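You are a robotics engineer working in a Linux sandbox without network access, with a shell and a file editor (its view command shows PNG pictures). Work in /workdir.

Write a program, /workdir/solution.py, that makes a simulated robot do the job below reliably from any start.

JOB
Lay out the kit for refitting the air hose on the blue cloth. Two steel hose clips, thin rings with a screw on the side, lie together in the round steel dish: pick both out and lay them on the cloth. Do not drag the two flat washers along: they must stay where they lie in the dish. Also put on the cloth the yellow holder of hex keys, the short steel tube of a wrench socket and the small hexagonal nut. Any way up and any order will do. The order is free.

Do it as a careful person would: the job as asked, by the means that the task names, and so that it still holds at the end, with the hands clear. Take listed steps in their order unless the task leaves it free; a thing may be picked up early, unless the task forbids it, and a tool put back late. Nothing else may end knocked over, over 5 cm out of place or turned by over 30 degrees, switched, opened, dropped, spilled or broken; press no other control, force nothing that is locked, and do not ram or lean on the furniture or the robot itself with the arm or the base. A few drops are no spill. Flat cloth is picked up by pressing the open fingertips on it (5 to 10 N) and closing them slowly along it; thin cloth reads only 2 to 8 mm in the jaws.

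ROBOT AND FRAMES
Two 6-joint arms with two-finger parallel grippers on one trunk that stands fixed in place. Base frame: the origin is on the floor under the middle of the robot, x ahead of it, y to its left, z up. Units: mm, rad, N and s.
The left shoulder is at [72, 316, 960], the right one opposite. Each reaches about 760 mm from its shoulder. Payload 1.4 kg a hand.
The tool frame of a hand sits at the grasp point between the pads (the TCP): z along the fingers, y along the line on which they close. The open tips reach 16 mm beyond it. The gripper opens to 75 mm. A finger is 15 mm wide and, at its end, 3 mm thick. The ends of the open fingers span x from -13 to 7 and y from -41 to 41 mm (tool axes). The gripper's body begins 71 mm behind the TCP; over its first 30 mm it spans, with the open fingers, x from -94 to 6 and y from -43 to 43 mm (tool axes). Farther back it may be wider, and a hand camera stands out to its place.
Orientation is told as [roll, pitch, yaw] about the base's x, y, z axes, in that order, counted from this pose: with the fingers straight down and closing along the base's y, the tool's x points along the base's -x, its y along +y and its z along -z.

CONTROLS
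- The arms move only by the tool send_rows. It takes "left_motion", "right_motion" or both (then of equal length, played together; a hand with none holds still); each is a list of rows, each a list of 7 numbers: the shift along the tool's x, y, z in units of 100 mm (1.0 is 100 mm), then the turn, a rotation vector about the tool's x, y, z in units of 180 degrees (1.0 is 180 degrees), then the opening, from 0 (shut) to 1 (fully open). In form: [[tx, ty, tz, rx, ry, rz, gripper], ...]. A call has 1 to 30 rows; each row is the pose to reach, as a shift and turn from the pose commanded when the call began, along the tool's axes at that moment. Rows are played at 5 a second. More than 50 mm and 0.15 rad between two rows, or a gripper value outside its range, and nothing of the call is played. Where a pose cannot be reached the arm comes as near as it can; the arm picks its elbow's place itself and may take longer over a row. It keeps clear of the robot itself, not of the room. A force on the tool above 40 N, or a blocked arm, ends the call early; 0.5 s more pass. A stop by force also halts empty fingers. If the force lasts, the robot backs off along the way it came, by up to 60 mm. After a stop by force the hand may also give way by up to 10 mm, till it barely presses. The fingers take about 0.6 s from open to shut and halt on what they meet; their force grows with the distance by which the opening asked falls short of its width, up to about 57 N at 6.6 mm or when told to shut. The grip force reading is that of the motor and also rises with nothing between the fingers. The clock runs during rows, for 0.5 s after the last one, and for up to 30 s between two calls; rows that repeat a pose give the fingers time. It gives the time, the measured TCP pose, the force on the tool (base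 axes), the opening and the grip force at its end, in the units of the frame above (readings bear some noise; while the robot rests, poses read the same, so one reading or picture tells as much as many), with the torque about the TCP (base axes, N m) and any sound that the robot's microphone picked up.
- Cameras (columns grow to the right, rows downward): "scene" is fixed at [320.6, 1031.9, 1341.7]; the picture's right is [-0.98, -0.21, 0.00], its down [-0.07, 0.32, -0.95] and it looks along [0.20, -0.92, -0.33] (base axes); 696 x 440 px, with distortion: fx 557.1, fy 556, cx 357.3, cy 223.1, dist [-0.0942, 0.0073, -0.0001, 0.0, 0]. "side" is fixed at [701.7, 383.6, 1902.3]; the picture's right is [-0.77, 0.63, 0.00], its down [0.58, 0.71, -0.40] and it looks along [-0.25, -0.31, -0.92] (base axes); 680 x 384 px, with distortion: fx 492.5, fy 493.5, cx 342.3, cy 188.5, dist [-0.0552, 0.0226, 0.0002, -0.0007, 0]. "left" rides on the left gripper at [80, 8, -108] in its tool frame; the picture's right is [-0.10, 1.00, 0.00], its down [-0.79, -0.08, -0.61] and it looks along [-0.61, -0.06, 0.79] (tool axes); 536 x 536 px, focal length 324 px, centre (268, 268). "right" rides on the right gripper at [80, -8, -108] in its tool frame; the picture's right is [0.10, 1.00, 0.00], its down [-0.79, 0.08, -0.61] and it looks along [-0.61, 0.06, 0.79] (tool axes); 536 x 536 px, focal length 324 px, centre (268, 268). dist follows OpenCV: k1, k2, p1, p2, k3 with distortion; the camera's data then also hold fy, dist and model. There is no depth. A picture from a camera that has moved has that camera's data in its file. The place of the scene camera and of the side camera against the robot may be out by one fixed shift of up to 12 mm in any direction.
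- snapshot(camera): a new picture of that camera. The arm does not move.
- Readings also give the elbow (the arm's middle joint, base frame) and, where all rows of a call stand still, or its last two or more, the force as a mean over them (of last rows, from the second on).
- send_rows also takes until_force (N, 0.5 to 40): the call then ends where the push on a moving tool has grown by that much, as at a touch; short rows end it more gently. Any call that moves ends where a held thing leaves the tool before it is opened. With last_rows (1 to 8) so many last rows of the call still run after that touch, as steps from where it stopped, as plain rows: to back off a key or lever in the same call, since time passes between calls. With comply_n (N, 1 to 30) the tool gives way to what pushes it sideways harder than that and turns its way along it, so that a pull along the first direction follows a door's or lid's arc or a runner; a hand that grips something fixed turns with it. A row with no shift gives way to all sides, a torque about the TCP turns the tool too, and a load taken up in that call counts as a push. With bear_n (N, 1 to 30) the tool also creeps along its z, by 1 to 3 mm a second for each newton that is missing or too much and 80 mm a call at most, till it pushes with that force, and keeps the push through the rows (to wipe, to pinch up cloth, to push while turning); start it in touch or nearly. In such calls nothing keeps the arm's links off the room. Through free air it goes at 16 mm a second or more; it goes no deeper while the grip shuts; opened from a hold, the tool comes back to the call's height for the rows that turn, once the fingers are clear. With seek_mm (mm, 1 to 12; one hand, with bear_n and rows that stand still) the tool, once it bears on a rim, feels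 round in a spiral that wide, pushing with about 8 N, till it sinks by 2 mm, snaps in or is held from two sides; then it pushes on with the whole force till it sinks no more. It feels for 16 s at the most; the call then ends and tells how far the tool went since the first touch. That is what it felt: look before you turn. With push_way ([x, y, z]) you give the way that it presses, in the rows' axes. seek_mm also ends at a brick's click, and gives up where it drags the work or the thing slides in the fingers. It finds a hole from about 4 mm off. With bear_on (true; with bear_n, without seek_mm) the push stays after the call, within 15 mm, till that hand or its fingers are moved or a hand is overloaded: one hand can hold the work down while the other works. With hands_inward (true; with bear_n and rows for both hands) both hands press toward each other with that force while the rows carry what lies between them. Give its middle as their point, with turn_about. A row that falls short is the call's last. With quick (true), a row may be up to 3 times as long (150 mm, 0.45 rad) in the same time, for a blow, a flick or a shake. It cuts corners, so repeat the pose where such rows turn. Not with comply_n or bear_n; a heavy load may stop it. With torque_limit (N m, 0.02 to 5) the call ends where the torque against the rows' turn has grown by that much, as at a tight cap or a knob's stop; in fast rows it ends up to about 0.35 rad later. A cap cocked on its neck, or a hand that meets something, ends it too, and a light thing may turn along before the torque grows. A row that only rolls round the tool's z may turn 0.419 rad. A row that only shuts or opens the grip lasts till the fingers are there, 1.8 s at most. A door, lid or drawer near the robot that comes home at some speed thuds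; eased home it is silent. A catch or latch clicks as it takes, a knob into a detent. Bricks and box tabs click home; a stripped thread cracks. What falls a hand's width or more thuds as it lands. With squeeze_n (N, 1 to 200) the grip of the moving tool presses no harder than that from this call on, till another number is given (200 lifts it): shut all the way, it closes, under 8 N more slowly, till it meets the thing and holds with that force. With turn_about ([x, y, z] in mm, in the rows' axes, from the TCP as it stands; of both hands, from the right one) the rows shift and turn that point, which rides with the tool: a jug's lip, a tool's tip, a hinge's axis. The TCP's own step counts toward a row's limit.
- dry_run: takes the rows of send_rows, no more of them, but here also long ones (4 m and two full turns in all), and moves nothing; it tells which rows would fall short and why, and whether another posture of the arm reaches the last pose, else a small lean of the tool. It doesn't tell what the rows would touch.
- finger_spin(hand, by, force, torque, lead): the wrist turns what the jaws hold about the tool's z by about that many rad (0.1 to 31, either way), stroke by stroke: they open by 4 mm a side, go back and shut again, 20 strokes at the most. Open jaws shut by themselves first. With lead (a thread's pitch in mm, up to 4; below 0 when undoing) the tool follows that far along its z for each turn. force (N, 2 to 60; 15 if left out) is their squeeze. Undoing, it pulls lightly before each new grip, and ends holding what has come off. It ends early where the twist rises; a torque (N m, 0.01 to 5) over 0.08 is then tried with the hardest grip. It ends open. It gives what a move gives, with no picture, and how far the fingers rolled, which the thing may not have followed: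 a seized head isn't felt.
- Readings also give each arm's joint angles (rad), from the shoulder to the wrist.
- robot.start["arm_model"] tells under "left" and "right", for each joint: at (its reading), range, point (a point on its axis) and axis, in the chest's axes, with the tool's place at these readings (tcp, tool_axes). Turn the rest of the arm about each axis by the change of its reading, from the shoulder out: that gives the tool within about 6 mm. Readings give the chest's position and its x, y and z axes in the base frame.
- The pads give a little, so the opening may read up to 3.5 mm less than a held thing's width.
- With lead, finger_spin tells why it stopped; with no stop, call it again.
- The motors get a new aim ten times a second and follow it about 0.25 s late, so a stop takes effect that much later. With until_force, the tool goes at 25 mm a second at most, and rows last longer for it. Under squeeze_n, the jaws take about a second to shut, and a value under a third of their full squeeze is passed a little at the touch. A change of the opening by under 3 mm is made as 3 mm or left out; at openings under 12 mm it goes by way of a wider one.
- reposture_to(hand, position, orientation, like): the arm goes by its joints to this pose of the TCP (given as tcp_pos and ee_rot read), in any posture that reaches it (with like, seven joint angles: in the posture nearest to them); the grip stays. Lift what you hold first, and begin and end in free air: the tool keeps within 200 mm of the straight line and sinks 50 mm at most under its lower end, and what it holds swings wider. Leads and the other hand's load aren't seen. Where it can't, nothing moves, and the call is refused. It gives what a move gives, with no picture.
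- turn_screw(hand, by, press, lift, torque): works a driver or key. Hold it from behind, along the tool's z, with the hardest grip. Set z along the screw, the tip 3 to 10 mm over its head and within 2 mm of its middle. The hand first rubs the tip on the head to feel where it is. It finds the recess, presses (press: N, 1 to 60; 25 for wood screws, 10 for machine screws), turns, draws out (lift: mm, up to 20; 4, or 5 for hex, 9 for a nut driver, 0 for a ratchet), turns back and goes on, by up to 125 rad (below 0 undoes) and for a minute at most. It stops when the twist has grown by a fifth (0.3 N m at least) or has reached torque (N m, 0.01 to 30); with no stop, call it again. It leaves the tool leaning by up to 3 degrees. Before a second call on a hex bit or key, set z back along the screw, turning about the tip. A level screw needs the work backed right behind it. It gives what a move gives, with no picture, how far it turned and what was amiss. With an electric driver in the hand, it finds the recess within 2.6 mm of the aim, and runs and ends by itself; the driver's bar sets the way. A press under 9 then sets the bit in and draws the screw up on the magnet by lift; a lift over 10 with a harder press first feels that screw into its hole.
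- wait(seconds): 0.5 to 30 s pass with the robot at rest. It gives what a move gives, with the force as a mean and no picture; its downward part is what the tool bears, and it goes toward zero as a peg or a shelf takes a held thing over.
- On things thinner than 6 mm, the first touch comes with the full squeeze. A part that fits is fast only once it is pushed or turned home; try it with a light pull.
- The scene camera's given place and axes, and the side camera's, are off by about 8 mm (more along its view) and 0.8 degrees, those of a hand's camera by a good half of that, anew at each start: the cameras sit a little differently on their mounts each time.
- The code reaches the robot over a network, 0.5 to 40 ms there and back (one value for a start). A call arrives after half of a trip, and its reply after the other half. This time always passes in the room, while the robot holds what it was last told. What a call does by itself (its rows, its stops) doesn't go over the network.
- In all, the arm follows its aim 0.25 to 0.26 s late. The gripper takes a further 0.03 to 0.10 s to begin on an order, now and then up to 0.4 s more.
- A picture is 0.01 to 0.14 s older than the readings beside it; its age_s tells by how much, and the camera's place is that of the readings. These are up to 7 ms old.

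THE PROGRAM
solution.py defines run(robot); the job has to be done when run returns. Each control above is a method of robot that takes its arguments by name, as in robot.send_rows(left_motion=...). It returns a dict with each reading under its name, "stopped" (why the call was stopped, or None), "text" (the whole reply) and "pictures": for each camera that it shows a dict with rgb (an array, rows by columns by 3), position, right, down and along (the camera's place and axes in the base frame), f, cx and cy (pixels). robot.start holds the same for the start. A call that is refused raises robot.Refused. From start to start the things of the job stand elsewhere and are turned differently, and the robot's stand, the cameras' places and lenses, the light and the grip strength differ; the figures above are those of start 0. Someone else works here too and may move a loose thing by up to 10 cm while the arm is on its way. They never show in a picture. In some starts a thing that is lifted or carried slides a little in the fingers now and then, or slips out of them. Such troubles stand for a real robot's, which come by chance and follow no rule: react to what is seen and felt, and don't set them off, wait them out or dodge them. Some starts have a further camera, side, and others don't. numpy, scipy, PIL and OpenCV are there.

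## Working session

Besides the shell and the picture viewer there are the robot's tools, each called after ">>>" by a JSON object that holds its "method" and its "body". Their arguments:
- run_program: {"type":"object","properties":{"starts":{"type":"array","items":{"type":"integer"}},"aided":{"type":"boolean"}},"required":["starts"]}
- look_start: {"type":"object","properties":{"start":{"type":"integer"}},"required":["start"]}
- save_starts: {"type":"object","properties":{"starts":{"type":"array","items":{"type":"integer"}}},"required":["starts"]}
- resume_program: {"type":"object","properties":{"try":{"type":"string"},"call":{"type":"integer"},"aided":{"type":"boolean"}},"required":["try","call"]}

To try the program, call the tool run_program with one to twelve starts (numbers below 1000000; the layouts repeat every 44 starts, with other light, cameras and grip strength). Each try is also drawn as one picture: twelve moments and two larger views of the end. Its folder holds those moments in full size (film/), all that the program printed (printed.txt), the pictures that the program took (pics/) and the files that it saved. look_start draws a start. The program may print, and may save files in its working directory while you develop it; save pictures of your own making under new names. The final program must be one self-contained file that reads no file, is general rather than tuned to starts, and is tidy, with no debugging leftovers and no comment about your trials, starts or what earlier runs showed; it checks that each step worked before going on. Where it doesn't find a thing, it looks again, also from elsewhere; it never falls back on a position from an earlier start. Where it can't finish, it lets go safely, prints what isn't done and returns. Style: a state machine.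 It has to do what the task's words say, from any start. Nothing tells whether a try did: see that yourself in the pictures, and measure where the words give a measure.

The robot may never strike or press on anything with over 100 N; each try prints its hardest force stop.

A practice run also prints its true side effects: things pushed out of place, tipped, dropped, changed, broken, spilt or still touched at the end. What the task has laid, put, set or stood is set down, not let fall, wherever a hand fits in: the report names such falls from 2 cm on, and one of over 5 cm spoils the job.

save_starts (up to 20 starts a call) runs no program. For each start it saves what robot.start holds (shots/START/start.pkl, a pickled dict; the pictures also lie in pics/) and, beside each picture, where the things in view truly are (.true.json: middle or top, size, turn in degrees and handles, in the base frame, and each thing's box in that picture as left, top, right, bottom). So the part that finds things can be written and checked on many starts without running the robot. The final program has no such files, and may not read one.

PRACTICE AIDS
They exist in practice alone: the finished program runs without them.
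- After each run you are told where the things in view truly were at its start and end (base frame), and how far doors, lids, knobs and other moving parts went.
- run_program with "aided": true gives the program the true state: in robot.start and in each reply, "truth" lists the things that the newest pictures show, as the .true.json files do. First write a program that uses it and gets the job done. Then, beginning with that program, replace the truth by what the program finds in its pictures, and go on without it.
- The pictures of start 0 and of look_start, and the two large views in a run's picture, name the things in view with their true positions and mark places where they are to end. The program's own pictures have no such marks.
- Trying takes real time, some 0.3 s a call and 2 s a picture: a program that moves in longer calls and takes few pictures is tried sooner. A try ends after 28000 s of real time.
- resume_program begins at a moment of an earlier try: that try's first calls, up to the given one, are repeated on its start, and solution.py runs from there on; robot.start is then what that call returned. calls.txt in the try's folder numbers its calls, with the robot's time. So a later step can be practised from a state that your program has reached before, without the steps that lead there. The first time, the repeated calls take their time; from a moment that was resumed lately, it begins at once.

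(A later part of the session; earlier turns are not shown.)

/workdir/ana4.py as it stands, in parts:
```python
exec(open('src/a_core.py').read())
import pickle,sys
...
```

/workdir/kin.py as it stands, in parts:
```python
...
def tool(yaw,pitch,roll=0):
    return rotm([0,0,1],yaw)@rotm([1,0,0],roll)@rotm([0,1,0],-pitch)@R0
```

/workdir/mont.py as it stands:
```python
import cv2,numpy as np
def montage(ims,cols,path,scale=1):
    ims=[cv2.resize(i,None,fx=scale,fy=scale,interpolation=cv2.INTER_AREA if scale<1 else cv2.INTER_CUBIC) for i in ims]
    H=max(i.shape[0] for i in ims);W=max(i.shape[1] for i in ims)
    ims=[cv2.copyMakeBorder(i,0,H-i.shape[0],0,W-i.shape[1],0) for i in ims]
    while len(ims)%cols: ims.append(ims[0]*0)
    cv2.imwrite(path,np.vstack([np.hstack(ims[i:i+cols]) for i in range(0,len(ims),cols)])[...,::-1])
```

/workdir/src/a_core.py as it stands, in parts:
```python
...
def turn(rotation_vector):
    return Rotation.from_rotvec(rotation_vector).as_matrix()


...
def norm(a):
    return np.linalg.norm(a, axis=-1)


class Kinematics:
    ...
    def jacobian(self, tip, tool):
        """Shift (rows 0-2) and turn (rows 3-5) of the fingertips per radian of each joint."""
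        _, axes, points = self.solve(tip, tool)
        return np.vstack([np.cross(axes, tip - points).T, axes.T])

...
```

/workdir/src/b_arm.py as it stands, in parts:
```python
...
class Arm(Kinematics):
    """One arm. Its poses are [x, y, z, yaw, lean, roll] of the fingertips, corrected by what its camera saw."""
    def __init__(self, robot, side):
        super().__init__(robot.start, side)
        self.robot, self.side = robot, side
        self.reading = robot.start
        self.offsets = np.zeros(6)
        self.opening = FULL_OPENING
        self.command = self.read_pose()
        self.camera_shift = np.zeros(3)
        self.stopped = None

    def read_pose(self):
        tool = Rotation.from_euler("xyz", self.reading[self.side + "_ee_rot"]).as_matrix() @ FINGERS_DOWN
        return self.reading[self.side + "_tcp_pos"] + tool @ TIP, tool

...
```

>>> {"method": "run_program", "body": {"starts": [3,5,7,8,11,12,24,25,30,39], "aided": true}}

```text
start 3: the program ran to its end; ended at 78 s after 80 calls; force stops 0; side effects: none; picture: runs/007_start3/film.png
truly, at the start (base frame, mm): hose clip middle [550.0, -20.0, 900.0], turned -90.0 degrees; shop cloth middle [600.0, -200.0, 881.0], its own corners [[491.0, -112.0, 881.0], [513.0, -309.0, 881.0], [710.0, -289.0, 883.0], [689.0, -90.0, 881.0]], 100% lying open; hose clip middle [550.0, 22.0, 900.0], turned -90.0 degrees; nut middle [396.0, 69.0, 884.0], turned -41.0 degrees; socket middle [435.0, -184.0, 894.0], turned -100.0 degrees; hex key set middle [434.0, -441.0, 894.0], turned -45.0 degrees; washer middle [590.0, 0.0, 895.0], turned -90.0 degrees; washer middle [510.0, -10.0, 895.0], turned -90.0 degrees; steel parts dish middle [550.0, 0.0, 901.0], turned -90.0 degrees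; data key middle [681.0, 300.0, 907.0], slid to -0.0 (shut 0.0, open 2.0); erase key middle [711.0, 283.0, 907.0], slid to -0.0 (shut 0.0, open 2.0); read key middle [711.0, 317.0, 907.0], slid to -0.0 (shut 0.0, open 2.0); fault code reader middle [723.0, 300.0, 891.0], turned -90.0 degrees
truly, at the end (base frame, mm): hose clip middle [550.0, -20.0, 900.0], turned -90.0 degrees; shop cloth middle [600.0, -200.0, 881.0], its own corners [[491.0, -112.0, 881.0], [513.0, -309.0, 881.0], [710.0, -289.0, 883.0], [689.0, -90.0, 881.0]], 100% lying open; hose clip middle [550.0, 22.0, 900.0], turned -90.0 degrees; nut middle [396.0, 69.0, 884.0], turned -41.0 degrees; socket middle [435.0, -184.0, 894.0], turned -100.0 degrees; hex key set middle [434.0, -441.0, 894.0], turned -45.0 degrees; washer middle [590.0, 0.0, 895.0], turned -90.0 degrees; washer middle [510.0, -10.0, 895.0], turned -90.0 degrees; cross-head screwdriver middle [642.0, -568.0, 893.0], turned -82.0 degrees
truly, parts that move: data key slides from 0 (shut) to 2 (open) mm: -0 at the start, -0 to -0 on the way, -0 at the end; erase key slides from 0 (shut) to 2 (open) mm: -0 at the start, -0 to -0 on the way, -0 at the end; read key slides from 0 (shut) to 2 (open) mm: -0 at the start, -0 to -0 on the way, -0 at the end

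start 5: the program ran to its end; ended at 67 s after 66 calls; force stops 0; side effects: none; picture: runs/007_start5/film.png
truly, at the start (base frame, mm): hose clip middle [550.0, 280.0, 900.0], turned -90.0 degrees; shop cloth middle [600.0, 100.0, 881.0], its own corners [[491.0, 188.0, 881.0], [513.0, -9.0, 881.0], [710.0, 11.0, 883.0], [689.0, 210.0, 881.0]], 100% lying open; hose clip middle [550.0, 322.0, 900.0], turned -90.0 degrees; nut middle [479.0, 421.0, 884.0], turned 30.0 degrees; socket middle [370.0, 187.0, 894.0], turned 89.0 degrees; hex key set middle [493.0, -211.0, 894.0], turned -19.0 degrees; washer middle [590.0, 300.0, 895.0], turned -90.0 degrees; washer middle [510.0, 290.0, 895.0], turned -90.0 degrees; cross-head screwdriver middle [642.0, -268.0, 893.0], turned -82.0 degrees; lid middle [530.0, -220.0, 537.0], turned -80.0 degrees; torch middle [720.0, -280.0, 902.0], turned -78.0 degrees; steel parts dish middle [550.0, 300.0, 901.0], turned -90.0 degrees; data key middle [681.0, 600.0, 907.0], slid to -0.0 (shut 0.0, open 2.0)
truly, at the end (base frame, mm): hose clip middle [550.0, 280.0, 900.0], turned -90.0 degrees; shop cloth middle [600.0, 100.0, 881.0], its own corners [[491.0, 188.0, 881.0], [513.0, -9.0, 881.0], [710.0, 11.0, 883.0], [689.0, 210.0, 881.0]], 100% lying open; hose clip middle [550.0, 322.0, 900.0], turned -90.0 degrees; nut middle [479.0, 421.0, 884.0], turned 30.0 degrees; socket middle [370.0, 187.0, 894.0], turned 89.0 degrees; hex key set middle [493.0, -211.0, 894.0], turned -19.0 degrees; washer middle [590.0, 300.0, 895.0], turned -90.0 degrees; washer middle [510.0, 290.0, 895.0], turned -90.0 degrees; steel parts dish middle [550.0, 300.0, 901.0], turned -90.0 degrees; cross-head screwdriver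 middle [642.0, -268.0, 893.0], turned -82.0 degrees; data key middle [681.0, 600.0, 907.0], slid to -0.0 (shut 0.0, open 2.0)
truly, parts that move: data key slides from 0 (shut) to 2 (open) mm: -0 at the start, -0 to -0 on the way, -0 at the end; erase key slides from 0 (shut) to 2 (open) mm: -0 at the start, -0 to -0 on the way, -0 at the end; read key slides from 0 (shut) to 2 (open) mm: -0 at the start, -0 to -0 on the way, -0 at the end

start 7: the program ran to its end; ended at 65 s after 66 calls; force stops 0; side effects: none; picture: runs/007_start7/film.png
truly, at the start (base frame, mm): hose clip middle [550.0, 180.0, 900.0], turned -90.0 degrees; shop cloth middle [600.0, 0.0, 881.0], its own corners [[491.0, 88.0, 881.0], [513.0, -109.0, 881.0], [710.0, -89.0, 883.0], [689.0, 110.0, 881.0]], 100% lying open; hose clip middle [550.0, 222.0, 900.0], turned -90.0 degrees; nut middle [337.0, 236.0, 884.0], turned 105.0 degrees; socket middle [358.0, 151.0, 894.0], turned 61.0 degrees; hex key set middle [530.0, -147.0, 894.0], turned 164.0 degrees; washer middle [590.0, 200.0, 895.0], turned -90.0 degrees; washer middle [510.0, 190.0, 895.0], turned -90.0 degrees; steel parts dish middle [550.0, 200.0, 901.0], turned -90.0 degrees; cross-head screwdriver middle [642.0, -368.0, 893.0], turned -82.0 degrees; lid middle [530.0, -320.0, 537.0], turned -80.0 degrees; torch middle [720.0, -380.0, 902.0], turned -78.0 degrees
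truly, at the end (base frame, mm): hose clip middle [550.0, 180.0, 900.0], turned -90.0 degrees; shop cloth middle [600.0, 0.0, 881.0], its own corners [[491.0, 88.0, 881.0], [513.0, -109.0, 881.0], [710.0, -89.0, 883.0], [689.0, 110.0, 881.0]], 100% lying open; hose clip middle [550.0, 222.0, 900.0], turned -90.0 degrees; nut middle [337.0, 236.0, 884.0], turned 105.0 degrees; socket middle [358.0, 151.0, 894.0], turned 61.0 degrees; hex key set middle [530.0, -147.0, 894.0], turned 164.0 degrees; washer middle [590.0, 200.0, 895.0], turned -90.0 degrees; washer middle [510.0, 190.0, 895.0], turned -90.0 degrees; cross-head screwdriver middle [642.0, -368.0, 893.0], turned -82.0 degrees; steel parts dish middle [550.0, 200.0, 901.0], turned -90.0 degrees; data key middle [681.0, 500.0, 907.0], slid to -0.0 (shut 0.0, open 2.0)
truly, parts that move: data key slides from 0 (shut) to 2 (open) mm: -0 at the start, -0 to -0 on the way, -0 at the end; erase key slides from 0 (shut) to 2 (open) mm: -0 at the start, -0 to -0 on the way, -0 at the end; read key slides from 0 (shut) to 2 (open) mm: -0 at the start, -0 to -0 on the way, -0 at the end

start 8: the program ran to its end; ended at 70 s after 71 calls; force stops 0; side effects: none; picture: runs/007_start8/film.png
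truly, at the start (base frame, mm): hose clip middle [550.0, -120.0, 900.0], turned -90.0 degrees; shop cloth middle [600.0, -300.0, 881.0], its own corners [[491.0, -212.0, 881.0], [513.0, -409.0, 881.0], [710.0, -389.0, 883.0], [689.0, -190.0, 881.0]], 100% lying open; hose clip middle [550.0, -78.0, 900.0], turned -90.0 degrees; nut middle [401.0, 20.0, 884.0], turned -79.0 degrees; socket middle [400.0, -270.0, 894.0], turned -50.0 degrees; hex key set middle [405.0, -465.0, 894.0], turned 55.0 degrees; washer middle [590.0, -100.0, 895.0], turned -90.0 degrees; washer middle [510.0, -110.0, 895.0], turned -90.0 degrees; steel parts dish middle [550.0, -100.0, 901.0], turned -90.0 degrees; data key middle [681.0, 200.0, 907.0], slid to -0.0 (shut 0.0, open 2.0); read key middle [711.0, 217.0, 907.0], slid to -0.0 (shut 0.0, open 2.0); erase key middle [711.0, 183.0, 907.0], slid to -0.0 (shut 0.0, open 2.0); fault code reader middle [723.0, 200.0, 891.0], turned -90.0 degrees
truly, at the end (base frame, mm): hose clip middle [550.0, -120.0, 900.0], turned -90.0 degrees; shop cloth middle [600.0, -300.0, 881.0], its own corners [[491.0, -212.0, 881.0], [513.0, -409.0, 881.0], [710.0, -389.0, 883.0], [689.0, -190.0, 881.0]], 100% lying open; hose clip middle [550.0, -78.0, 900.0], turned -90.0 degrees; nut middle [401.0, 20.0, 884.0], turned -79.0 degrees; socket middle [400.0, -270.0, 894.0], turned -50.0 degrees; hex key set middle [405.0, -465.0, 894.0], turned 55.0 degrees; washer middle [590.0, -100.0, 895.0], turned -90.0 degrees; washer middle [510.0, -110.0, 895.0], turned -90.0 degrees
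truly, parts that move: data key slides from 0 (shut) to 2 (open) mm: -0 at the start, -0 to -0 on the way, -0 at the end; read key slides from 0 (shut) to 2 (open) mm: -0 at the start, -0 to -0 on the way, -0 at the end; erase key slides from 0 (shut) to 2 (open) mm: -0 at the start, -0 to -0 on the way, -0 at the end

start 11: the program ran to its end; ended at 69 s after 73 calls; force stops 0; side effects: none; picture: runs/007_start11/film.png
truly, at the start (base frame, mm): hose clip middle [550.0, 280.0, 900.0], turned -90.0 degrees; shop cloth middle [600.0, 100.0, 881.0], its own corners [[491.0, 188.0, 881.0], [513.0, -9.0, 881.0], [710.0, 11.0, 883.0], [689.0, 210.0, 881.0]], 100% lying open; hose clip middle [550.0, 322.0, 900.0], turned -90.0 degrees; nut middle [385.0, 192.0, 884.0], turned 129.0 degrees; socket middle [395.0, 26.0, 894.0], turned 165.0 degrees; hex key set middle [623.0, -106.0, 894.0], turned 132.0 degrees; washer middle [590.0, 300.0, 895.0], turned -90.0 degrees; washer middle [510.0, 290.0, 895.0], turned -90.0 degrees; cross-head screwdriver middle [642.0, -268.0, 893.0], turned -82.0 degrees; steel parts dish middle [550.0, 300.0, 901.0], turned -90.0 degrees; lid middle [530.0, -220.0, 537.0], turned -80.0 degrees; data key middle [681.0, 600.0, 907.0], slid to -0.0 (shut 0.0, open 2.0); torch middle [720.0, -280.0, 902.0], turned -78.0 degrees; erase key middle [711.0, 583.0, 907.0], slid to -0.0 (shut 0.0, open 2.0); read key middle [711.0, 617.0, 907.0], slid to -0.0 (shut 0.0, open 2.0)
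truly, at the end (base frame, mm): hose clip middle [550.0, 280.0, 900.0], turned -90.0 degrees; shop cloth middle [600.0, 100.0, 881.0], its own corners [[491.0, 188.0, 881.0], [513.0, -9.0, 881.0], [710.0, 11.0, 883.0], [689.0, 210.0, 881.0]], 100% lying open; hose clip middle [550.0, 322.0, 900.0], turned -90.0 degrees; nut middle [385.0, 192.0, 884.0], turned 129.0 degrees; socket middle [395.0, 26.0, 894.0], turned 165.0 degrees; hex key set middle [623.0, -106.0, 894.0], turned 132.0 degrees; washer middle [590.0, 300.0, 895.0], turned -90.0 degrees; washer middle [510.0, 290.0, 895.0], turned -90.0 degrees; steel parts dish middle [550.0, 300.0, 901.0], turned -90.0 degrees
truly, parts that move: data key slides from 0 (shut) to 2 (open) mm: -0 at the start, -0 to -0 on the way, -0 at the end; erase key slides from 0 (shut) to 2 (open) mm: -0 at the start, -0 to -0 on the way, -0 at the end; read key slides from 0 (shut) to 2 (open) mm: -0 at the start, -0 to -0 on the way, -0 at the end

start 12: the program ran to its end; ended at 66 s after 68 calls; force stops 0; side effects: none; picture: runs/007_start12/film.png
truly, at the start (base frame, mm): hose clip middle [550.0, 280.0, 900.0], turned -90.0 degrees; shop cloth middle [600.0, 100.0, 881.0], its own corners [[491.0, 188.0, 881.0], [513.0, -9.0, 881.0], [710.0, 11.0, 883.0], [689.0, 210.0, 881.0]], 100% lying open; hose clip middle [550.0, 322.0, 900.0], turned -90.0 degrees; nut middle [413.0, 186.0, 884.0], turned 89.0 degrees; socket middle [449.0, 54.0, 894.0], turned -86.0 degrees; hex key set middle [663.0, -70.0, 894.0], turned -103.0 degrees; washer middle [590.0, 300.0, 895.0], turned -90.0 degrees; washer middle [510.0, 290.0, 895.0], turned -90.0 degrees; cross-head screwdriver middle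 [642.0, -268.0, 893.0], turned -82.0 degrees; steel parts dish middle [550.0, 300.0, 901.0], turned -90.0 degrees; lid middle [530.0, -220.0, 537.0], turned -80.0 degrees; torch middle [720.0, -280.0, 902.0], turned -78.0 degrees; erase key middle [711.0, 583.0, 907.0], slid to -0.0 (shut 0.0, open 2.0)
truly, at the end (base frame, mm): hose clip middle [550.0, 280.0, 900.0], turned -90.0 degrees; shop cloth middle [600.0, 100.0, 881.0], its own corners [[491.0, 188.0, 881.0], [513.0, -9.0, 881.0], [710.0, 11.0, 883.0], [689.0, 210.0, 881.0]], 100% lying open; hose clip middle [550.0, 322.0, 900.0], turned -90.0 degrees; nut middle [413.0, 186.0, 884.0], turned 89.0 degrees; socket middle [382.0, 86.0, 894.0], turned -91.0 degrees; hex key set middle [663.0, -70.0, 894.0], turned -103.0 degrees; washer middle [590.0, 300.0, 895.0], turned -90.0 degrees; washer middle [510.0, 290.0, 895.0], turned -90.0 degrees; steel parts dish middle [550.0, 300.0, 901.0], turned -90.0 degrees; cross-head screwdriver middle [642.0, -268.0, 893.0], turned -82.0 degrees
truly, parts that move: erase key slides from 0 (shut) to 2 (open) mm: -0 at the start, -0 to -0 on the way, -0 at the end; data key slides from 0 (shut) to 2 (open) mm: -0 at the start, -0 to -0 on the way, -0 at the end; read key slides from 0 (shut) to 2 (open) mm: -0 at the start, -0 to -0 on the way, -0 at the end

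start 24: the program ran to its end; ended at 78 s after 80 calls; force stops 0; side effects: none; picture: runs/007_start24/film.png
truly, at the start (base frame, mm): hose clip middle [550.0, -20.0, 900.0], turned -90.0 degrees; shop cloth middle [600.0, -200.0, 881.0], its own corners [[491.0, -112.0, 881.0], [513.0, -309.0, 881.0], [710.0, -289.0, 883.0], [689.0, -90.0, 881.0]], 100% lying open; hose clip middle [550.0, 22.0, 900.0], turned -90.0 degrees; nut middle [516.0, 110.0, 884.0], turned -137.0 degrees; socket middle [392.0, -66.0, 894.0], turned 21.0 degrees; hex key set middle [574.0, -435.0, 894.0], turned -79.0 degrees; washer middle [590.0, 0.0, 895.0], turned -90.0 degrees; washer middle [510.0, -10.0, 895.0], turned -90.0 degrees; steel parts dish middle [550.0, 0.0, 901.0], turned -90.0 degrees; data key middle [681.0, 300.0, 907.0], slid to -0.0 (shut 0.0, open 2.0); erase key middle [711.0, 283.0, 907.0], slid to -0.0 (shut 0.0, open 2.0); read key middle [711.0, 317.0, 907.0], slid to -0.0 (shut 0.0, open 2.0); fault code reader middle [723.0, 300.0, 891.0], turned -90.0 degrees
truly, at the end (base frame, mm): hose clip middle [550.0, -20.0, 900.0], turned -90.0 degrees; shop cloth middle [600.0, -200.0, 881.0], its own corners [[491.0, -112.0, 881.0], [513.0, -309.0, 881.0], [710.0, -289.0, 883.0], [689.0, -90.0, 881.0]], 100% lying open; hose clip middle [543.0, 26.0, 900.0], turned -97.0 degrees; nut middle [516.0, 110.0, 884.0], turned -137.0 degrees; socket middle [392.0, -66.0, 894.0], turned 21.0 degrees; hex key set middle [574.0, -435.0, 894.0], turned -79.0 degrees; washer middle [590.0, 0.0, 895.0], turned -90.0 degrees; washer middle [510.0, -10.0, 895.0], turned -90.0 degrees; cross-head screwdriver middle [642.0, -568.0, 893.0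], turned -82.0 degrees
truly, parts that move: data key slides from 0 (shut) to 2 (open) mm: -0 at the start, -0 to -0 on the way, -0 at the end; erase key slides from 0 (shut) to 2 (open) mm: -0 at the start, -0 to -0 on the way, -0 at the end; read key slides from 0 (shut) to 2 (open) mm: -0 at the start, -0 to -0 on the way, -0 at the end

start 25: the program ran to its end; ended at 71 s after 73 calls; force stops 0; side effects: none; picture: runs/007_start25/film.png
truly, at the start (base frame, mm): hose clip middle [550.0, 80.0, 900.0], turned -90.0 degrees; shop cloth middle [600.0, -100.0, 881.0], its own corners [[491.0, -12.0, 881.0], [513.0, -209.0, 881.0], [710.0, -189.0, 883.0], [689.0, 10.0, 881.0]], 100% lying open; hose clip middle [550.0, 122.0, 900.0], turned -90.0 degrees; nut middle [475.0, 221.0, 884.0], turned 21.0 degrees; socket middle [408.0, 32.0, 894.0], turned -34.0 degrees; hex key set middle [491.0, -309.0, 894.0], turned -154.0 degrees; washer middle [590.0, 100.0, 895.0], turned -90.0 degrees; washer middle [510.0, 90.0, 895.0], turned -90.0 degrees; steel parts dish middle [550.0, 100.0, 901.0], turned -90.0 degrees; data key middle [681.0, 400.0, 907.0], slid to -0.0 (shut 0.0, open 2.0); cross-head screwdriver middle [642.0, -468.0, 893.0], turned -82.0 degrees; erase key middle [711.0, 383.0, 907.0], slid to -0.0 (shut 0.0, open 2.0); fault code reader middle [723.0, 400.0, 891.0], turned -90.0 degrees; lid middle [530.0, -420.0, 537.0], turned -80.0 degrees; read key middle [711.0, 417.0, 907.0], slid to -0.0 (shut 0.0, open 2.0)
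truly, at the end (base frame, mm): hose clip middle [550.0, 80.0, 900.0], turned -90.0 degrees; shop cloth middle [600.0, -100.0, 881.0], its own corners [[491.0, -12.0, 881.0], [513.0, -209.0, 881.0], [710.0, -189.0, 883.0], [689.0, 10.0, 881.0]], 100% lying open; hose clip middle [550.0, 122.0, 900.0], turned -90.0 degrees; nut middle [475.0, 221.0, 884.0], turned 21.0 degrees; socket middle [408.0, 32.0, 894.0], turned -34.0 degrees; hex key set middle [491.0, -309.0, 894.0], turned -154.0 degrees; washer middle [590.0, 100.0, 895.0], turned -90.0 degrees; washer middle [510.0, 90.0, 895.0], turned -90.0 degrees; cross-head screwdriver middle [642.0, -468.0, 893.0], turned -82.0 degrees; data key middle [681.0, 400.0, 907.0], slid to -0.0 (shut 0.0, open 2.0)
truly, parts that move: data key slides from 0 (shut) to 2 (open) mm: -0 at the start, -0 to -0 on the way, -0 at the end; erase key slides from 0 (shut) to 2 (open) mm: -0 at the start, -0 to -0 on the way, -0 at the end; read key slides from 0 (shut) to 2 (open) mm: -0 at the start, -0 to -0 on the way, -0 at the end

start 30: the program ran to its end; ended at 79 s after 80 calls; force stops 0; side effects: none; picture: runs/007_start30/film.png
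truly, at the start (base frame, mm): hose clip middle [550.0, 380.0, 900.0], turned -90.0 degrees; shop cloth middle [600.0, 200.0, 881.0], its own corners [[491.0, 288.0, 881.0], [513.0, 91.0, 881.0], [710.0, 111.0, 883.0], [689.0, 310.0, 881.0]], 100% lying open; hose clip middle [550.0, 422.0, 900.0], turned -90.0 degrees; nut middle [377.0, 520.0, 884.0], turned -125.0 degrees; socket middle [417.0, 122.0, 894.0], turned -11.0 degrees; hex key set middle [595.0, 38.0, 894.0], turned -23.0 degrees; washer middle [590.0, 400.0, 895.0], turned -90.0 degrees; washer middle [510.0, 390.0, 895.0], turned -90.0 degrees; cross-head screwdriver middle [642.0, -168.0, 893.0], turned -82.0 degrees; torch middle [720.0, -180.0, 902.0], turned -78.0 degrees; lid middle [530.0, -120.0, 537.0], turned -80.0 degrees; steel parts dish middle [550.0, 400.0, 901.0], turned -90.0 degrees
truly, at the end (base frame, mm): hose clip middle [550.0, 380.0, 900.0], turned -90.0 degrees; shop cloth middle [600.0, 200.0, 881.0], its own corners [[491.0, 288.0, 881.0], [513.0, 91.0, 881.0], [710.0, 111.0, 883.0], [689.0, 310.0, 881.0]], 100% lying open; hose clip middle [550.0, 422.0, 900.0], turned -90.0 degrees; nut middle [377.0, 520.0, 884.0], turned -125.0 degrees; socket middle [417.0, 122.0, 894.0], turned -11.0 degrees; hex key set middle [595.0, 38.0, 894.0], turned -23.0 degrees; washer middle [590.0, 400.0, 895.0], turned -90.0 degrees; washer middle [510.0, 390.0, 895.0], turned -90.0 degrees; steel parts dish middle [550.0, 400.0, 901.0], turned -90.0 degrees
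truly, parts that move: data key slides from 0 (shut) to 2 (open) mm: -0 at the start, -0 to -0 on the way, -0 at the end; erase key slides from 0 (shut) to 2 (open) mm: -0 at the start, -0 to -0 on the way, -0 at the end; read key slides from 0 (shut) to 2 (open) mm: -0 at the start, -0 to -0 on the way, -0 at the end

start 39: the program ran to its end; ended at 63 s after 61 calls; force stops 0; side effects: none; picture: runs/007_start39/film.png
truly, at the start (base frame, mm): hose clip middle [600.0, 230.0, 900.0], turned -90.0 degrees; shop cloth middle [650.0, 50.0, 881.0], its own corners [[541.0, 138.0, 881.0], [563.0, -59.0, 881.0], [760.0, -39.0, 883.0], [739.0, 160.0, 881.0]], 100% lying open; hose clip middle [600.0, 272.0, 900.0], turned -90.0 degrees; nut middle [416.0, 217.0, 884.0], turned 98.0 degrees; socket middle [465.0, 160.0, 894.0], turned 147.0 degrees; hex key set middle [702.0, -183.0, 894.0], turned 4.0 degrees; washer middle [640.0, 250.0, 895.0], turned -90.0 degrees; washer middle [560.0, 240.0, 895.0], turned -90.0 degrees; steel parts dish middle [600.0, 250.0, 901.0], turned -90.0 degrees; cross-head screwdriver middle [692.0, -318.0, 893.0], turned -82.0 degrees; lid middle [580.0, -270.0, 537.0], turned -80.0 degrees
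truly, at the end (base frame, mm): hose clip middle [600.0, 230.0, 900.0], turned -90.0 degrees; shop cloth middle [650.0, 50.0, 881.0], its own corners [[541.0, 138.0, 881.0], [563.0, -59.0, 881.0], [760.0, -39.0, 883.0], [739.0, 160.0, 881.0]], 100% lying open; hose clip middle [600.0, 272.0, 900.0], turned -90.0 degrees; nut middle [416.0, 217.0, 884.0], turned 98.0 degrees; socket middle [465.0, 160.0, 894.0], turned 147.0 degrees; hex key set middle [702.0, -183.0, 894.0], turned 4.0 degrees; washer middle [640.0, 250.0, 895.0], turned -90.0 degrees; washer middle [560.0, 240.0, 895.0], turned -90.0 degrees; steel parts dish middle [600.0, 250.0, 901.0], turned -90.0 degrees
truly, parts that move: data key slides from 0 (shut) to 2 (open) mm: -0 at the start, -0 to -0 on the way, -0 at the end; erase key slides from 0 (shut) to 2 (open) mm: -0 at the start, -0 to -0 on the way, -0 at the end; read key slides from 0 (shut) to 2 (open) mm: -0 at the start, -0 to -0 on the way, -0 at the end
```

```bash
cd /workdir; cat > ds.py <<'E'
import pickle,glob,sys,os
for f in ['a_core','b_arm','c_view','d_shapes']:
    if os.path.exists(f'src/{f}.py'): exec(open(f'src/{f}.py').read())
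from mont import montage
np.set_printoptions(precision=1,suppress=True,linewidth=200)
class Fake: pass
def load(f):
    L=pickle.load(open(f+'/log.pkl','rb')); r=Fake(); r.start=L[0]
    A={h:Arm(r,h) for h in('left','right')}; V=[]; T=[]
    for i,l in enumerate(L):
        for h,p in l['pictures'].items():
            if h not in A: continue
            A[h].reading=l; v=View(A[h],{**p,'rgb':cv2.imdecode(p['rgb'],1)}); v.tag=l['tag']; v.truth=l.get('truth',[]); v.i=i; v.run=f; V.append(v)
        if l['tag']=='until4':
            h='left' if 'left_motion' in l['kw'] else 'right'; A[h].reading=l; T.append((h,A[h].read_pose()))
    return A,V,T,L
RUNS=sorted(glob.glob('runs/00[67]_*'))
E
cat > src/c_view.py <<'E'


class View:
    """A hand camera's picture, with the place that the arm's present calibration gives it."""

    def __init__(self, arm, picture):
        self.arm, self.rgb, self.width = arm, picture["rgb"], arm.width
        self.focal, self.centre = picture["f"], np.array([picture["cx"], picture["cy"]]) - 0.5
        self.read_tip, self.read_tool = arm.read_pose()
        self.jacobian = arm.jacobian(self.read_tip, self.read_tool)
        self.mount_place = self.read_tool.T @ (picture["position"] - self.read_tip)
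        self.mount_axes = self.read_tool.T @ np.array([picture[k] for k in ("right", "down", "along")]).T
        self.locate()

    def locate(self, offsets=None):
        error = self.jacobian @ (self.arm.offsets if offsets is None else offsets)
        self.tip, self.tool = self.read_tip + error[:3], turn(error[3:]) @ self.read_tool
        self.place = self.tip + self.tool @ (self.mount_place + self.arm.camera_shift)
        self.axes = self.tool @ self.mount_axes

    def project(self, points):
        local = (points - self.place) @ self.axes
        return local[..., :2] / np.maximum(local[..., 2:], 1.0) * self.focal + self.centre

    def rays(self, pixels):
        flat = (pixels - self.centre) / self.focal
        return np.concatenate([flat, np.ones_like(flat[..., :1])], -1) @ self.axes.T

    def on_plane(self, pixels, height):
        rays = self.rays(pixels)
        return self.place + rays * ((height - self.place[2]) / np.minimum(rays[..., 2], -1e-3))[..., None]


def sample(image, pixels):
    """The image's values at sub-pixel places, 0 outside of it."""
    flat = pixels.reshape(-1, 2).astype(np.float32)
    spare = -len(flat) % 1024
    grid = np.pad(flat, ((0, spare), (0, 0))).reshape(-1, 1024, 2)
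    values = cv2.remap(image, grid, None, cv2.INTER_LINEAR)
    return values.reshape(-1, *image.shape[2:])[:len(flat)].reshape(*pixels.shape[:-1], *image.shape[2:])


def find_fingertips(views):
    """Pixels of the two open fingers' tips, and how clearly they stand out (0 to 1)."""
    view = views[0]
    grey = np.percentile([v.rgb.mean(2) for v in views], 70, axis=0).astype(np.float32)
    grey = np.log(cv2.GaussianBlur(grey, (0, 0), 0.7) + 10)
    tips, scores = [], []
    for side in (-1, 1):
        outline = np.array([[-12, 0, 0], [0, 0, 0], [0, 2.4, 0], [1, 6, -20]]) + [0, view.width / 2, 0]
        outline = view.project(view.tip + (outline * [1, side, 1]) @ view.tool.T)
        spots, normals = [], []
        for a, b, count in zip(outline, outline[1:], (10, 6, 12)):
            spots += list(np.linspace(a, b, count))
            normals += [np.array([b[1] - a[1], a[0] - b[0]]) / norm(b - a) * side] * count
        shifts = np.stack(np.meshgrid(*[np.arange(-24, 24, 0.34)] * 2), -1).reshape(-1, 1, 2)
        step = sample(grey, spots + 1.2 * np.array(normals) + shifts) - sample(grey, spots - 1.2 * np.array(normals) + shifts)
        score = np.tanh(step / 0.8).mean(1)
        tips.append(outline[1:3].mean(0) + shifts[score.argmax(), 0])
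        scores.append(score.max())
    return np.array(tips), min(scores)


def camera_shift(view, tips):
    """How far the camera truly sits from its given place on the hand (tool axes), told by the fingertips."""
    rays = view.rays(tips) @ view.tool
    ranges = np.linalg.lstsq(np.c_[-rays[0], rays[1]], [0, view.width + 2.4, 0], rcond=None)[0]
    return -(rays * ranges[:, None]).mean(0) - view.mount_place
E
cat > t1.py <<'E'
from ds import *
ims=[];S=[]
for f in RUNS:
    A,V,T,L=load(f)
    for h in A:
        vs=[v for v in V if v.arm.side==h and v.tag=='survey']
        t,s=find_fingertips(vs); sh=camera_shift(vs[0],t); S.append(sh)
        t2,s2=find_fingertips(vs[:2]);t3,s3=find_fingertips(vs[3:5])
        print(f,h,t.ravel(),'%.2f'%s,sh,camera_shift(vs[0],t2)-sh,'%.2f'%s2,camera_shift(vs[0],t3)-sh,'%.2f'%s3)
print(np.mean(S,0),np.std(S,0))
E
python3 t1.py
```

```text
runs/006_start0 left [160.5 227.9 350.2 213.7] 0.69 [-9.4  3.5  7.8] [ 0.1  0.1 -0.2] 0.64 [-0.   0.   0.1] 0.70
runs/006_start0 right [183.7 230.1 358.4 244.2] 0.60 [ 2.9 -2.6  2.6] [-0.1  0.1  0.3] 0.60 [-0.1 -0.   0.2] 0.60
runs/006_start2 left [181.2 237.6 356.6 221.7] 0.67 [ 0.5 -0.8  0. ] [0. 0. 0.] 0.65 [ 0.  -0.1  0.2] 0.73
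runs/006_start2 right [180.  228.6 352.8 243.6] 0.67 [ 3.6 -0.   1.1] [-0.  -0.1  0.3] 0.70 [-0.2 -0.   0.3] 0.63
runs/006_start4 left [186.9 236.1 362.8 220.2] 0.67 [-0.1 -3.   0.6] [-0.1 -0.  -0. ] 0.64 [ 0.  -0.   0.1] 0.68
runs/006_start4 right [175.  232.7 348.5 248. ] 0.65 [5.1 2.  2.6] [ 0.1 -0.   0. ] 0.68 [-0.1 -0.  -0.3] 0.53
runs/007_start11 left [167.9 244.7 343.2 230. ] 0.59 [2.  6.2 2.2] [0. 0. 0.] 0.57 [-0.1 -0.1  0.1] 0.65
runs/007_start11 right [169.1 227.8 344.4 244.4] 0.65 [3.1 5.  2.5] [0. 0. 0.] 0.63 [-0. -0.  0.] 0.65
runs/007_start12 left [187.2 243.  357.1 228.5] 0.69 [ 4.7 -1.2 -1.6] [0. 0. 0.] 0.62 [ 0.1  0.  -0.3] 0.70
runs/007_start12 right [186.7 227.3 361.8 241.6] 0.67 [ 1.2 -2.4  2.7] [0. 0. 0.] 0.64 [-0.  -0.1 -0.3] 0.66
runs/007_start24 left [179.3 234.9 348.9 219.3] 0.58 [ 1.5  1.5 -4.4] [0. 0. 0.] 0.53 [ 0.   0.1 -0. ] 0.65
runs/007_start24 right [174.7 229.  357.2 243.3] 0.72 [-0.2  0.7  7.4] [ 0.  -0.   0.1] 0.77 [ 0.1 -0.  -0.4] 0.66
runs/007_start25 left [169.9 235.4 357.6 220.8] 0.72 [-6.2  0.6  8.1] [-0.  -0.  -0.1] 0.68 [ 0.   0.1 -0. ] 0.71
runs/007_start25 right [165.5 215.4 359.1 231.6] 0.73 [-9.2  2.1 11.5] [0. 0. 0.] 0.73 [ 0.1 -0.  -0.4] 0.68
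runs/007_start3 left [183.9 231.2 358.2 216.5] 0.69 [-1.9 -0.4 -2.2] [0. 0. 0.] 0.70 [-0.1 -0.   0.2] 0.70
runs/007_start3 right [172.1 220.5 350.7 237.3] 0.74 [-1.5  3.5  3.3] [ 0.1 -0.   0. ] 0.79 [-0.1  0.   0.1] 0.68
runs/007_start30 left [183.2 242.7 361.6 227.6] 0.62 [-0.5 -1.9  4.6] [0. 0. 0.] 0.63 [-0.1  0.   0. ] 0.57
runs/007_start30 right [179.3 220.  355.9 234.5] 0.73 [-2.4  0.1  2. ] [0. 0. 0.] 0.72 [ 0.  -0.1 -0.2] 0.69
runs/007_start39 left [187.2 233.1 363.2 217.3] 0.77 [-0.8 -3.9 -0.4] [0. 0. 0.] 0.72 [-0.2  0.   0.2] 0.76
runs/007_start39 right [167.9 221.9 347.5 237.6] 0.71 [-0.8  3.7  3.9] [-0.1 -0.1  0.2] 0.71 [-0.  -0.   0.2] 0.72
runs/007_start5 left [178.5 236.6 362.9 219.3] 0.68 [-3.4 -1.5  5.6] [-0.1 -0.  -0. ] 0.62 [-0.1 -0.   0.2] 0.69
runs/007_start5 right [185.1 223.7 362.4 238. ] 0.73 [-0.1 -2.6  2.3] [0. 0. 0.] 0.74 [-0.   0.  -0.1] 0.68
runs/007_start7 left [180.3 223.4 357.2 208.4] 0.71 [-6.  -0.1 -2.2] [-0.  -0.  -0.1] 0.69 [ 0.1 -0.  -0.1] 0.70
runs/007_start7 right [173.8 221.4 347.6 236.8] 0.71 [ 0.5  4.  -0.1] [-0.1 -0.1  0.3] 0.75 [-0.1  0.   0. ] 0.62
runs/007_start8 left [175.5 230.2 352.8 214.6] 0.57 [-3.3  1.6 -0.2] [0. 0. 0.] 0.56 [-0.  -0.1  0. ] 0.64
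runs/007_start8 right [185.5 228.6 351.5 241.9] 0.63 [ 6.9 -0.9 -4.3] [0. 0. 0.] 0.65 [ 0.  -0.1 -0.3] 0.60
[-0.5  0.5  2.1] [4.  2.6 3.7]
```

```bash
cd /workdir; cat > t2.py <<'E'
from ds import *
cs=[]
for f in RUNS:
    A,V,T,L=load(f)
    for h in A:
        vs=[v for v in V if v.arm.side==h and v.tag=='survey']
        t,s=find_fingertips(vs); A[h].camera_shift=camera_shift(vs[0],t)
        for v in V:
            if v.arm.side==h and v.width<45:
                v.locate(); t2,s2=find_fingertips([v])
                if s2>0.55:
                    d=camera_shift(v,t2)-A[h].camera_shift
                    k=(norm(t[1]-t[0])-norm(t2[1]-t2[0]))/(vs[0].width-v.width)
                    cs.append([v.width,norm(t[1]-t[0])/k-vs[0].width,*d])
cs=np.array(cs); np.set_printoptions(precision=2)
for m in (cs[:,0]<30,cs[:,0]>30): print(m.sum(),np.median(cs[m],0),cs[m].std(0))
ims=[]
for f in RUNS:
    A,V,T,L=load(f)
    for h in A:
        v=[v for v in V if v.arm.side==h and v.tag=='survey'][3 if h=='left' else 3]
        ims.append(v.rgb[:330])
montage(ims[:24],6,'mine/m0.png',0.55)
E
python3 t2.py
```

```text
25 [21.9   2.93 -1.8  -0.4   1.81] [0.24 0.26 0.76 0.82 0.97]
66 [41.6   2.91 -0.83 -0.42  0.68] [1.   0.36 0.81 0.71 0.54]
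```

View /workdir/mine/m0.png

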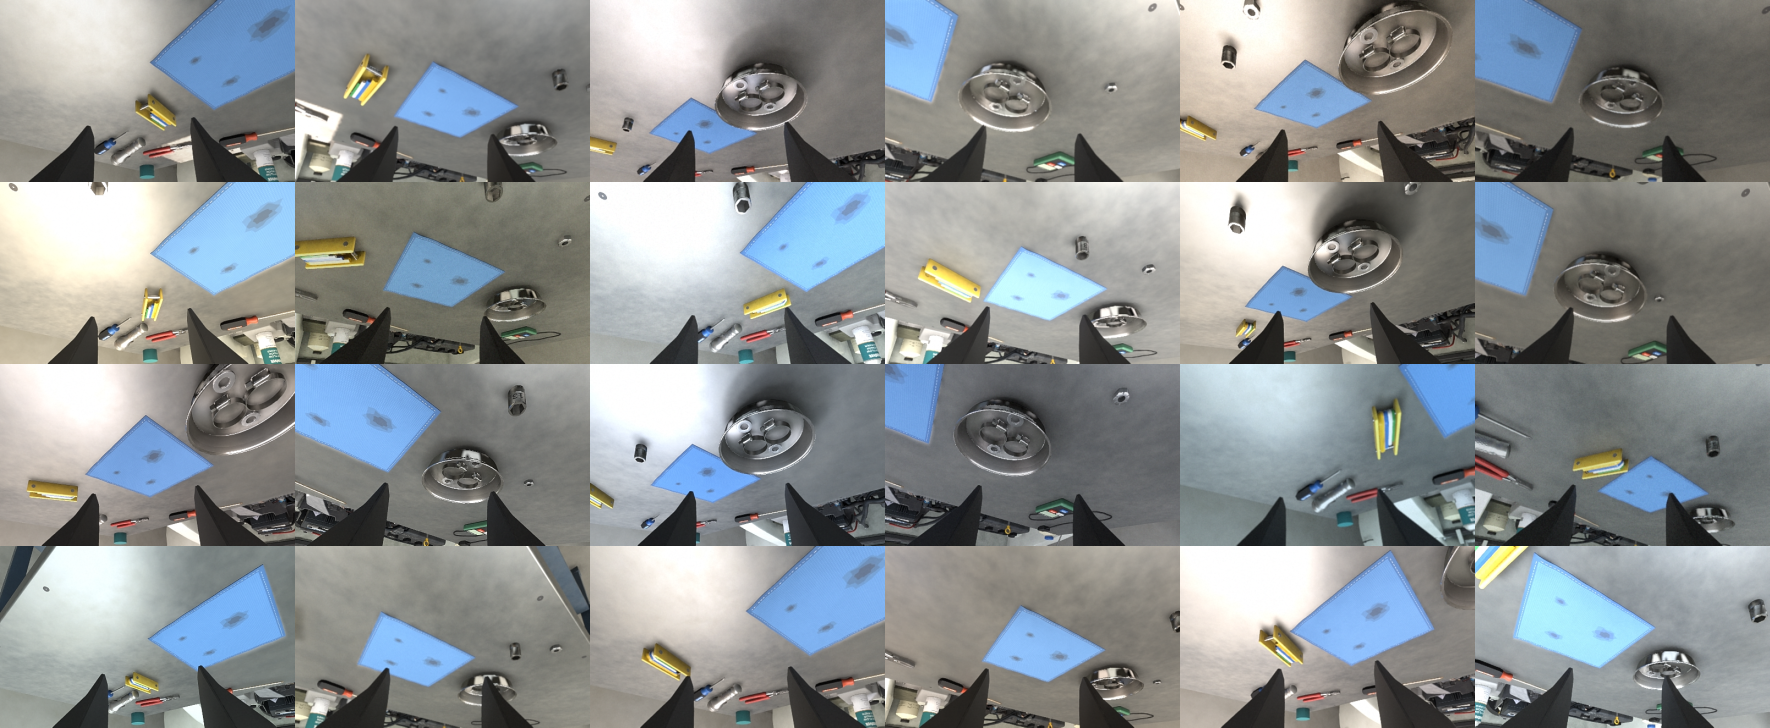

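```bash
cd /workdir; python3 - <<'E'
s=open('src/c_view.py').read()
s=s.replace("view.width + 2.4","view.width + 2.9").replace("[0, 2.4, 0]","[0, 2.9, 0]")
s=s.replace('''

def sample(image''','''
    @cached_property
    def clear(self):
        """1 where the hand's own fingers and body do not hide the room."""
        mask = np.ones(self.rgb.shape[:2], np.uint8)
        for side in (-1, 1):
            for part in (FINGER[:3], FINGER[1:]):
                corners = (part.reshape(-1, 3) + [0, self.width / 2, 0]) * [1, side, 1]
                pixels = self.project(self.tip + corners @ self.tool.T)
                cv2.fillConvexPoly(mask, cv2.convexHull(np.round(pixels).astype(np.int32)), 0)
        mask[int(self.project(self.tip + self.tool @ FINGER[-1, 0])[1]):] = 0
        return cv2.erode(mask, np.ones((7, 7), np.uint8), borderValue=0)

    @cached_property
    def hues(self):
        """How blue and how yellow each pixel is, with the bench taken as grey."""
        red, green, blue = cv2.split(cv2.GaussianBlur(self.rgb / self.arm.white, (0, 0), 0.8).astype(np.float32))
        return (blue - red) / (blue + red + 40), (np.minimum(red, green) - blue) / (np.minimum(red, green) + blue + 40)

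    def patches(self, mask, least_area):
        """Outlines (pixels) of a mask's patches, each with a flag for the points that no finger or border cuts."""
        mask = cv2.morphologyEx(mask.astype(np.uint8) & self.clear, cv2.MORPH_OPEN, np.ones((2, 2), np.uint8))
        inner = cv2.erode(self.clear, np.ones((5, 5), np.uint8))
        outlines = [c[:, 0] for c in cv2.findContours(mask, cv2.RETR_EXTERNAL, cv2.CHAIN_APPROX_NONE)[0]
                    if cv2.contourArea(c) >= least_area]
        return [(c.astype(float), inner[c[:, 1], c[:, 0]] > 0) for c in outlines]


def white_point(views):
    """The camera's colour cast, from the bench that fills most of its pictures."""
    pixels = np.vstack([v.rgb[:200:4, ::4].reshape(-1, 3) for v in views]).astype(float)
    pixels = pixels[(pixels.min(1) > 50) & (pixels.max(1) < 240)]
    return np.median(pixels / pixels.mean(1, keepdims=True), axis=0)


def sample(image''')
s=s.replace("(part.reshape(-1, 3) + [0","(part.reshape(-1, 3) + [0").replace("(FINGER[:3], FINGER[1:])","(FINGER[:2], FINGER[1:])")
s=s.replace("cv2.MORPH_OPEN, np.ones((2, 2)","cv2.MORPH_OPEN, np.ones((3, 3)")
open('src/c_view.py','w').write(s)
s=open('src/a_core.py').read()
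s="from functools import cached_property\n\n"+s.replace("UP = np","""FINGER = np.array([[[x, y, z] for x in (0, -depth) for y in (0, thick)]
                   for z, depth, thick in ((0, 13, 3), (-22, 26, 7), (-55, 50, 22), (-72, 60, 26))], float)
UP = np""")
open('src/a_core.py','w').write(s)
s=open('src/b_arm.py').read()
s=s.replace("        self.stopped = None\n","        self.white = np.ones(3)\n        self.stopped = None\n")
open('src/b_arm.py','w').write(s)
E
cat >> ds.py <<'E'
def prep(f):
    A,V,T,L=load(f)
    for h in A:
        vs=[v for v in V if v.arm.side==h and v.tag=='survey']
        t,s=find_fingertips(vs); A[h].camera_shift=camera_shift(vs[0],t); A[h].white=white_point(vs)
    for v in V: v.locate()
    return A,V,T,L
E
cat > t3.py <<'E'
from ds import *
ims=[]
for f in [RUNS[3],RUNS[4],RUNS[9]]:
    A,V,T,L=prep(f)
    for v in [V[3],V[9],V[-4],V[-1]]:
        im=v.rgb.copy()
        for c in cv2.findContours(v.clear,cv2.RETR_LIST,1)[0]: cv2.polylines(im,[c],True,(255,0,0))
        for c,ok in v.patches(v.hues[0]>0.12,100): im[c[ok,1].astype(int),c[ok,0].astype(int)]=(255,255,0)
        for c,ok in v.patches(v.hues[1]>0.16,20): im[c[ok,1].astype(int),c[ok,0].astype(int)]=(255,0,255)
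        ims.append(im[:420])
montage(ims,4,'mine/m0.png',0.9)
E
python3 t3.py
```

```text
(no output)
```

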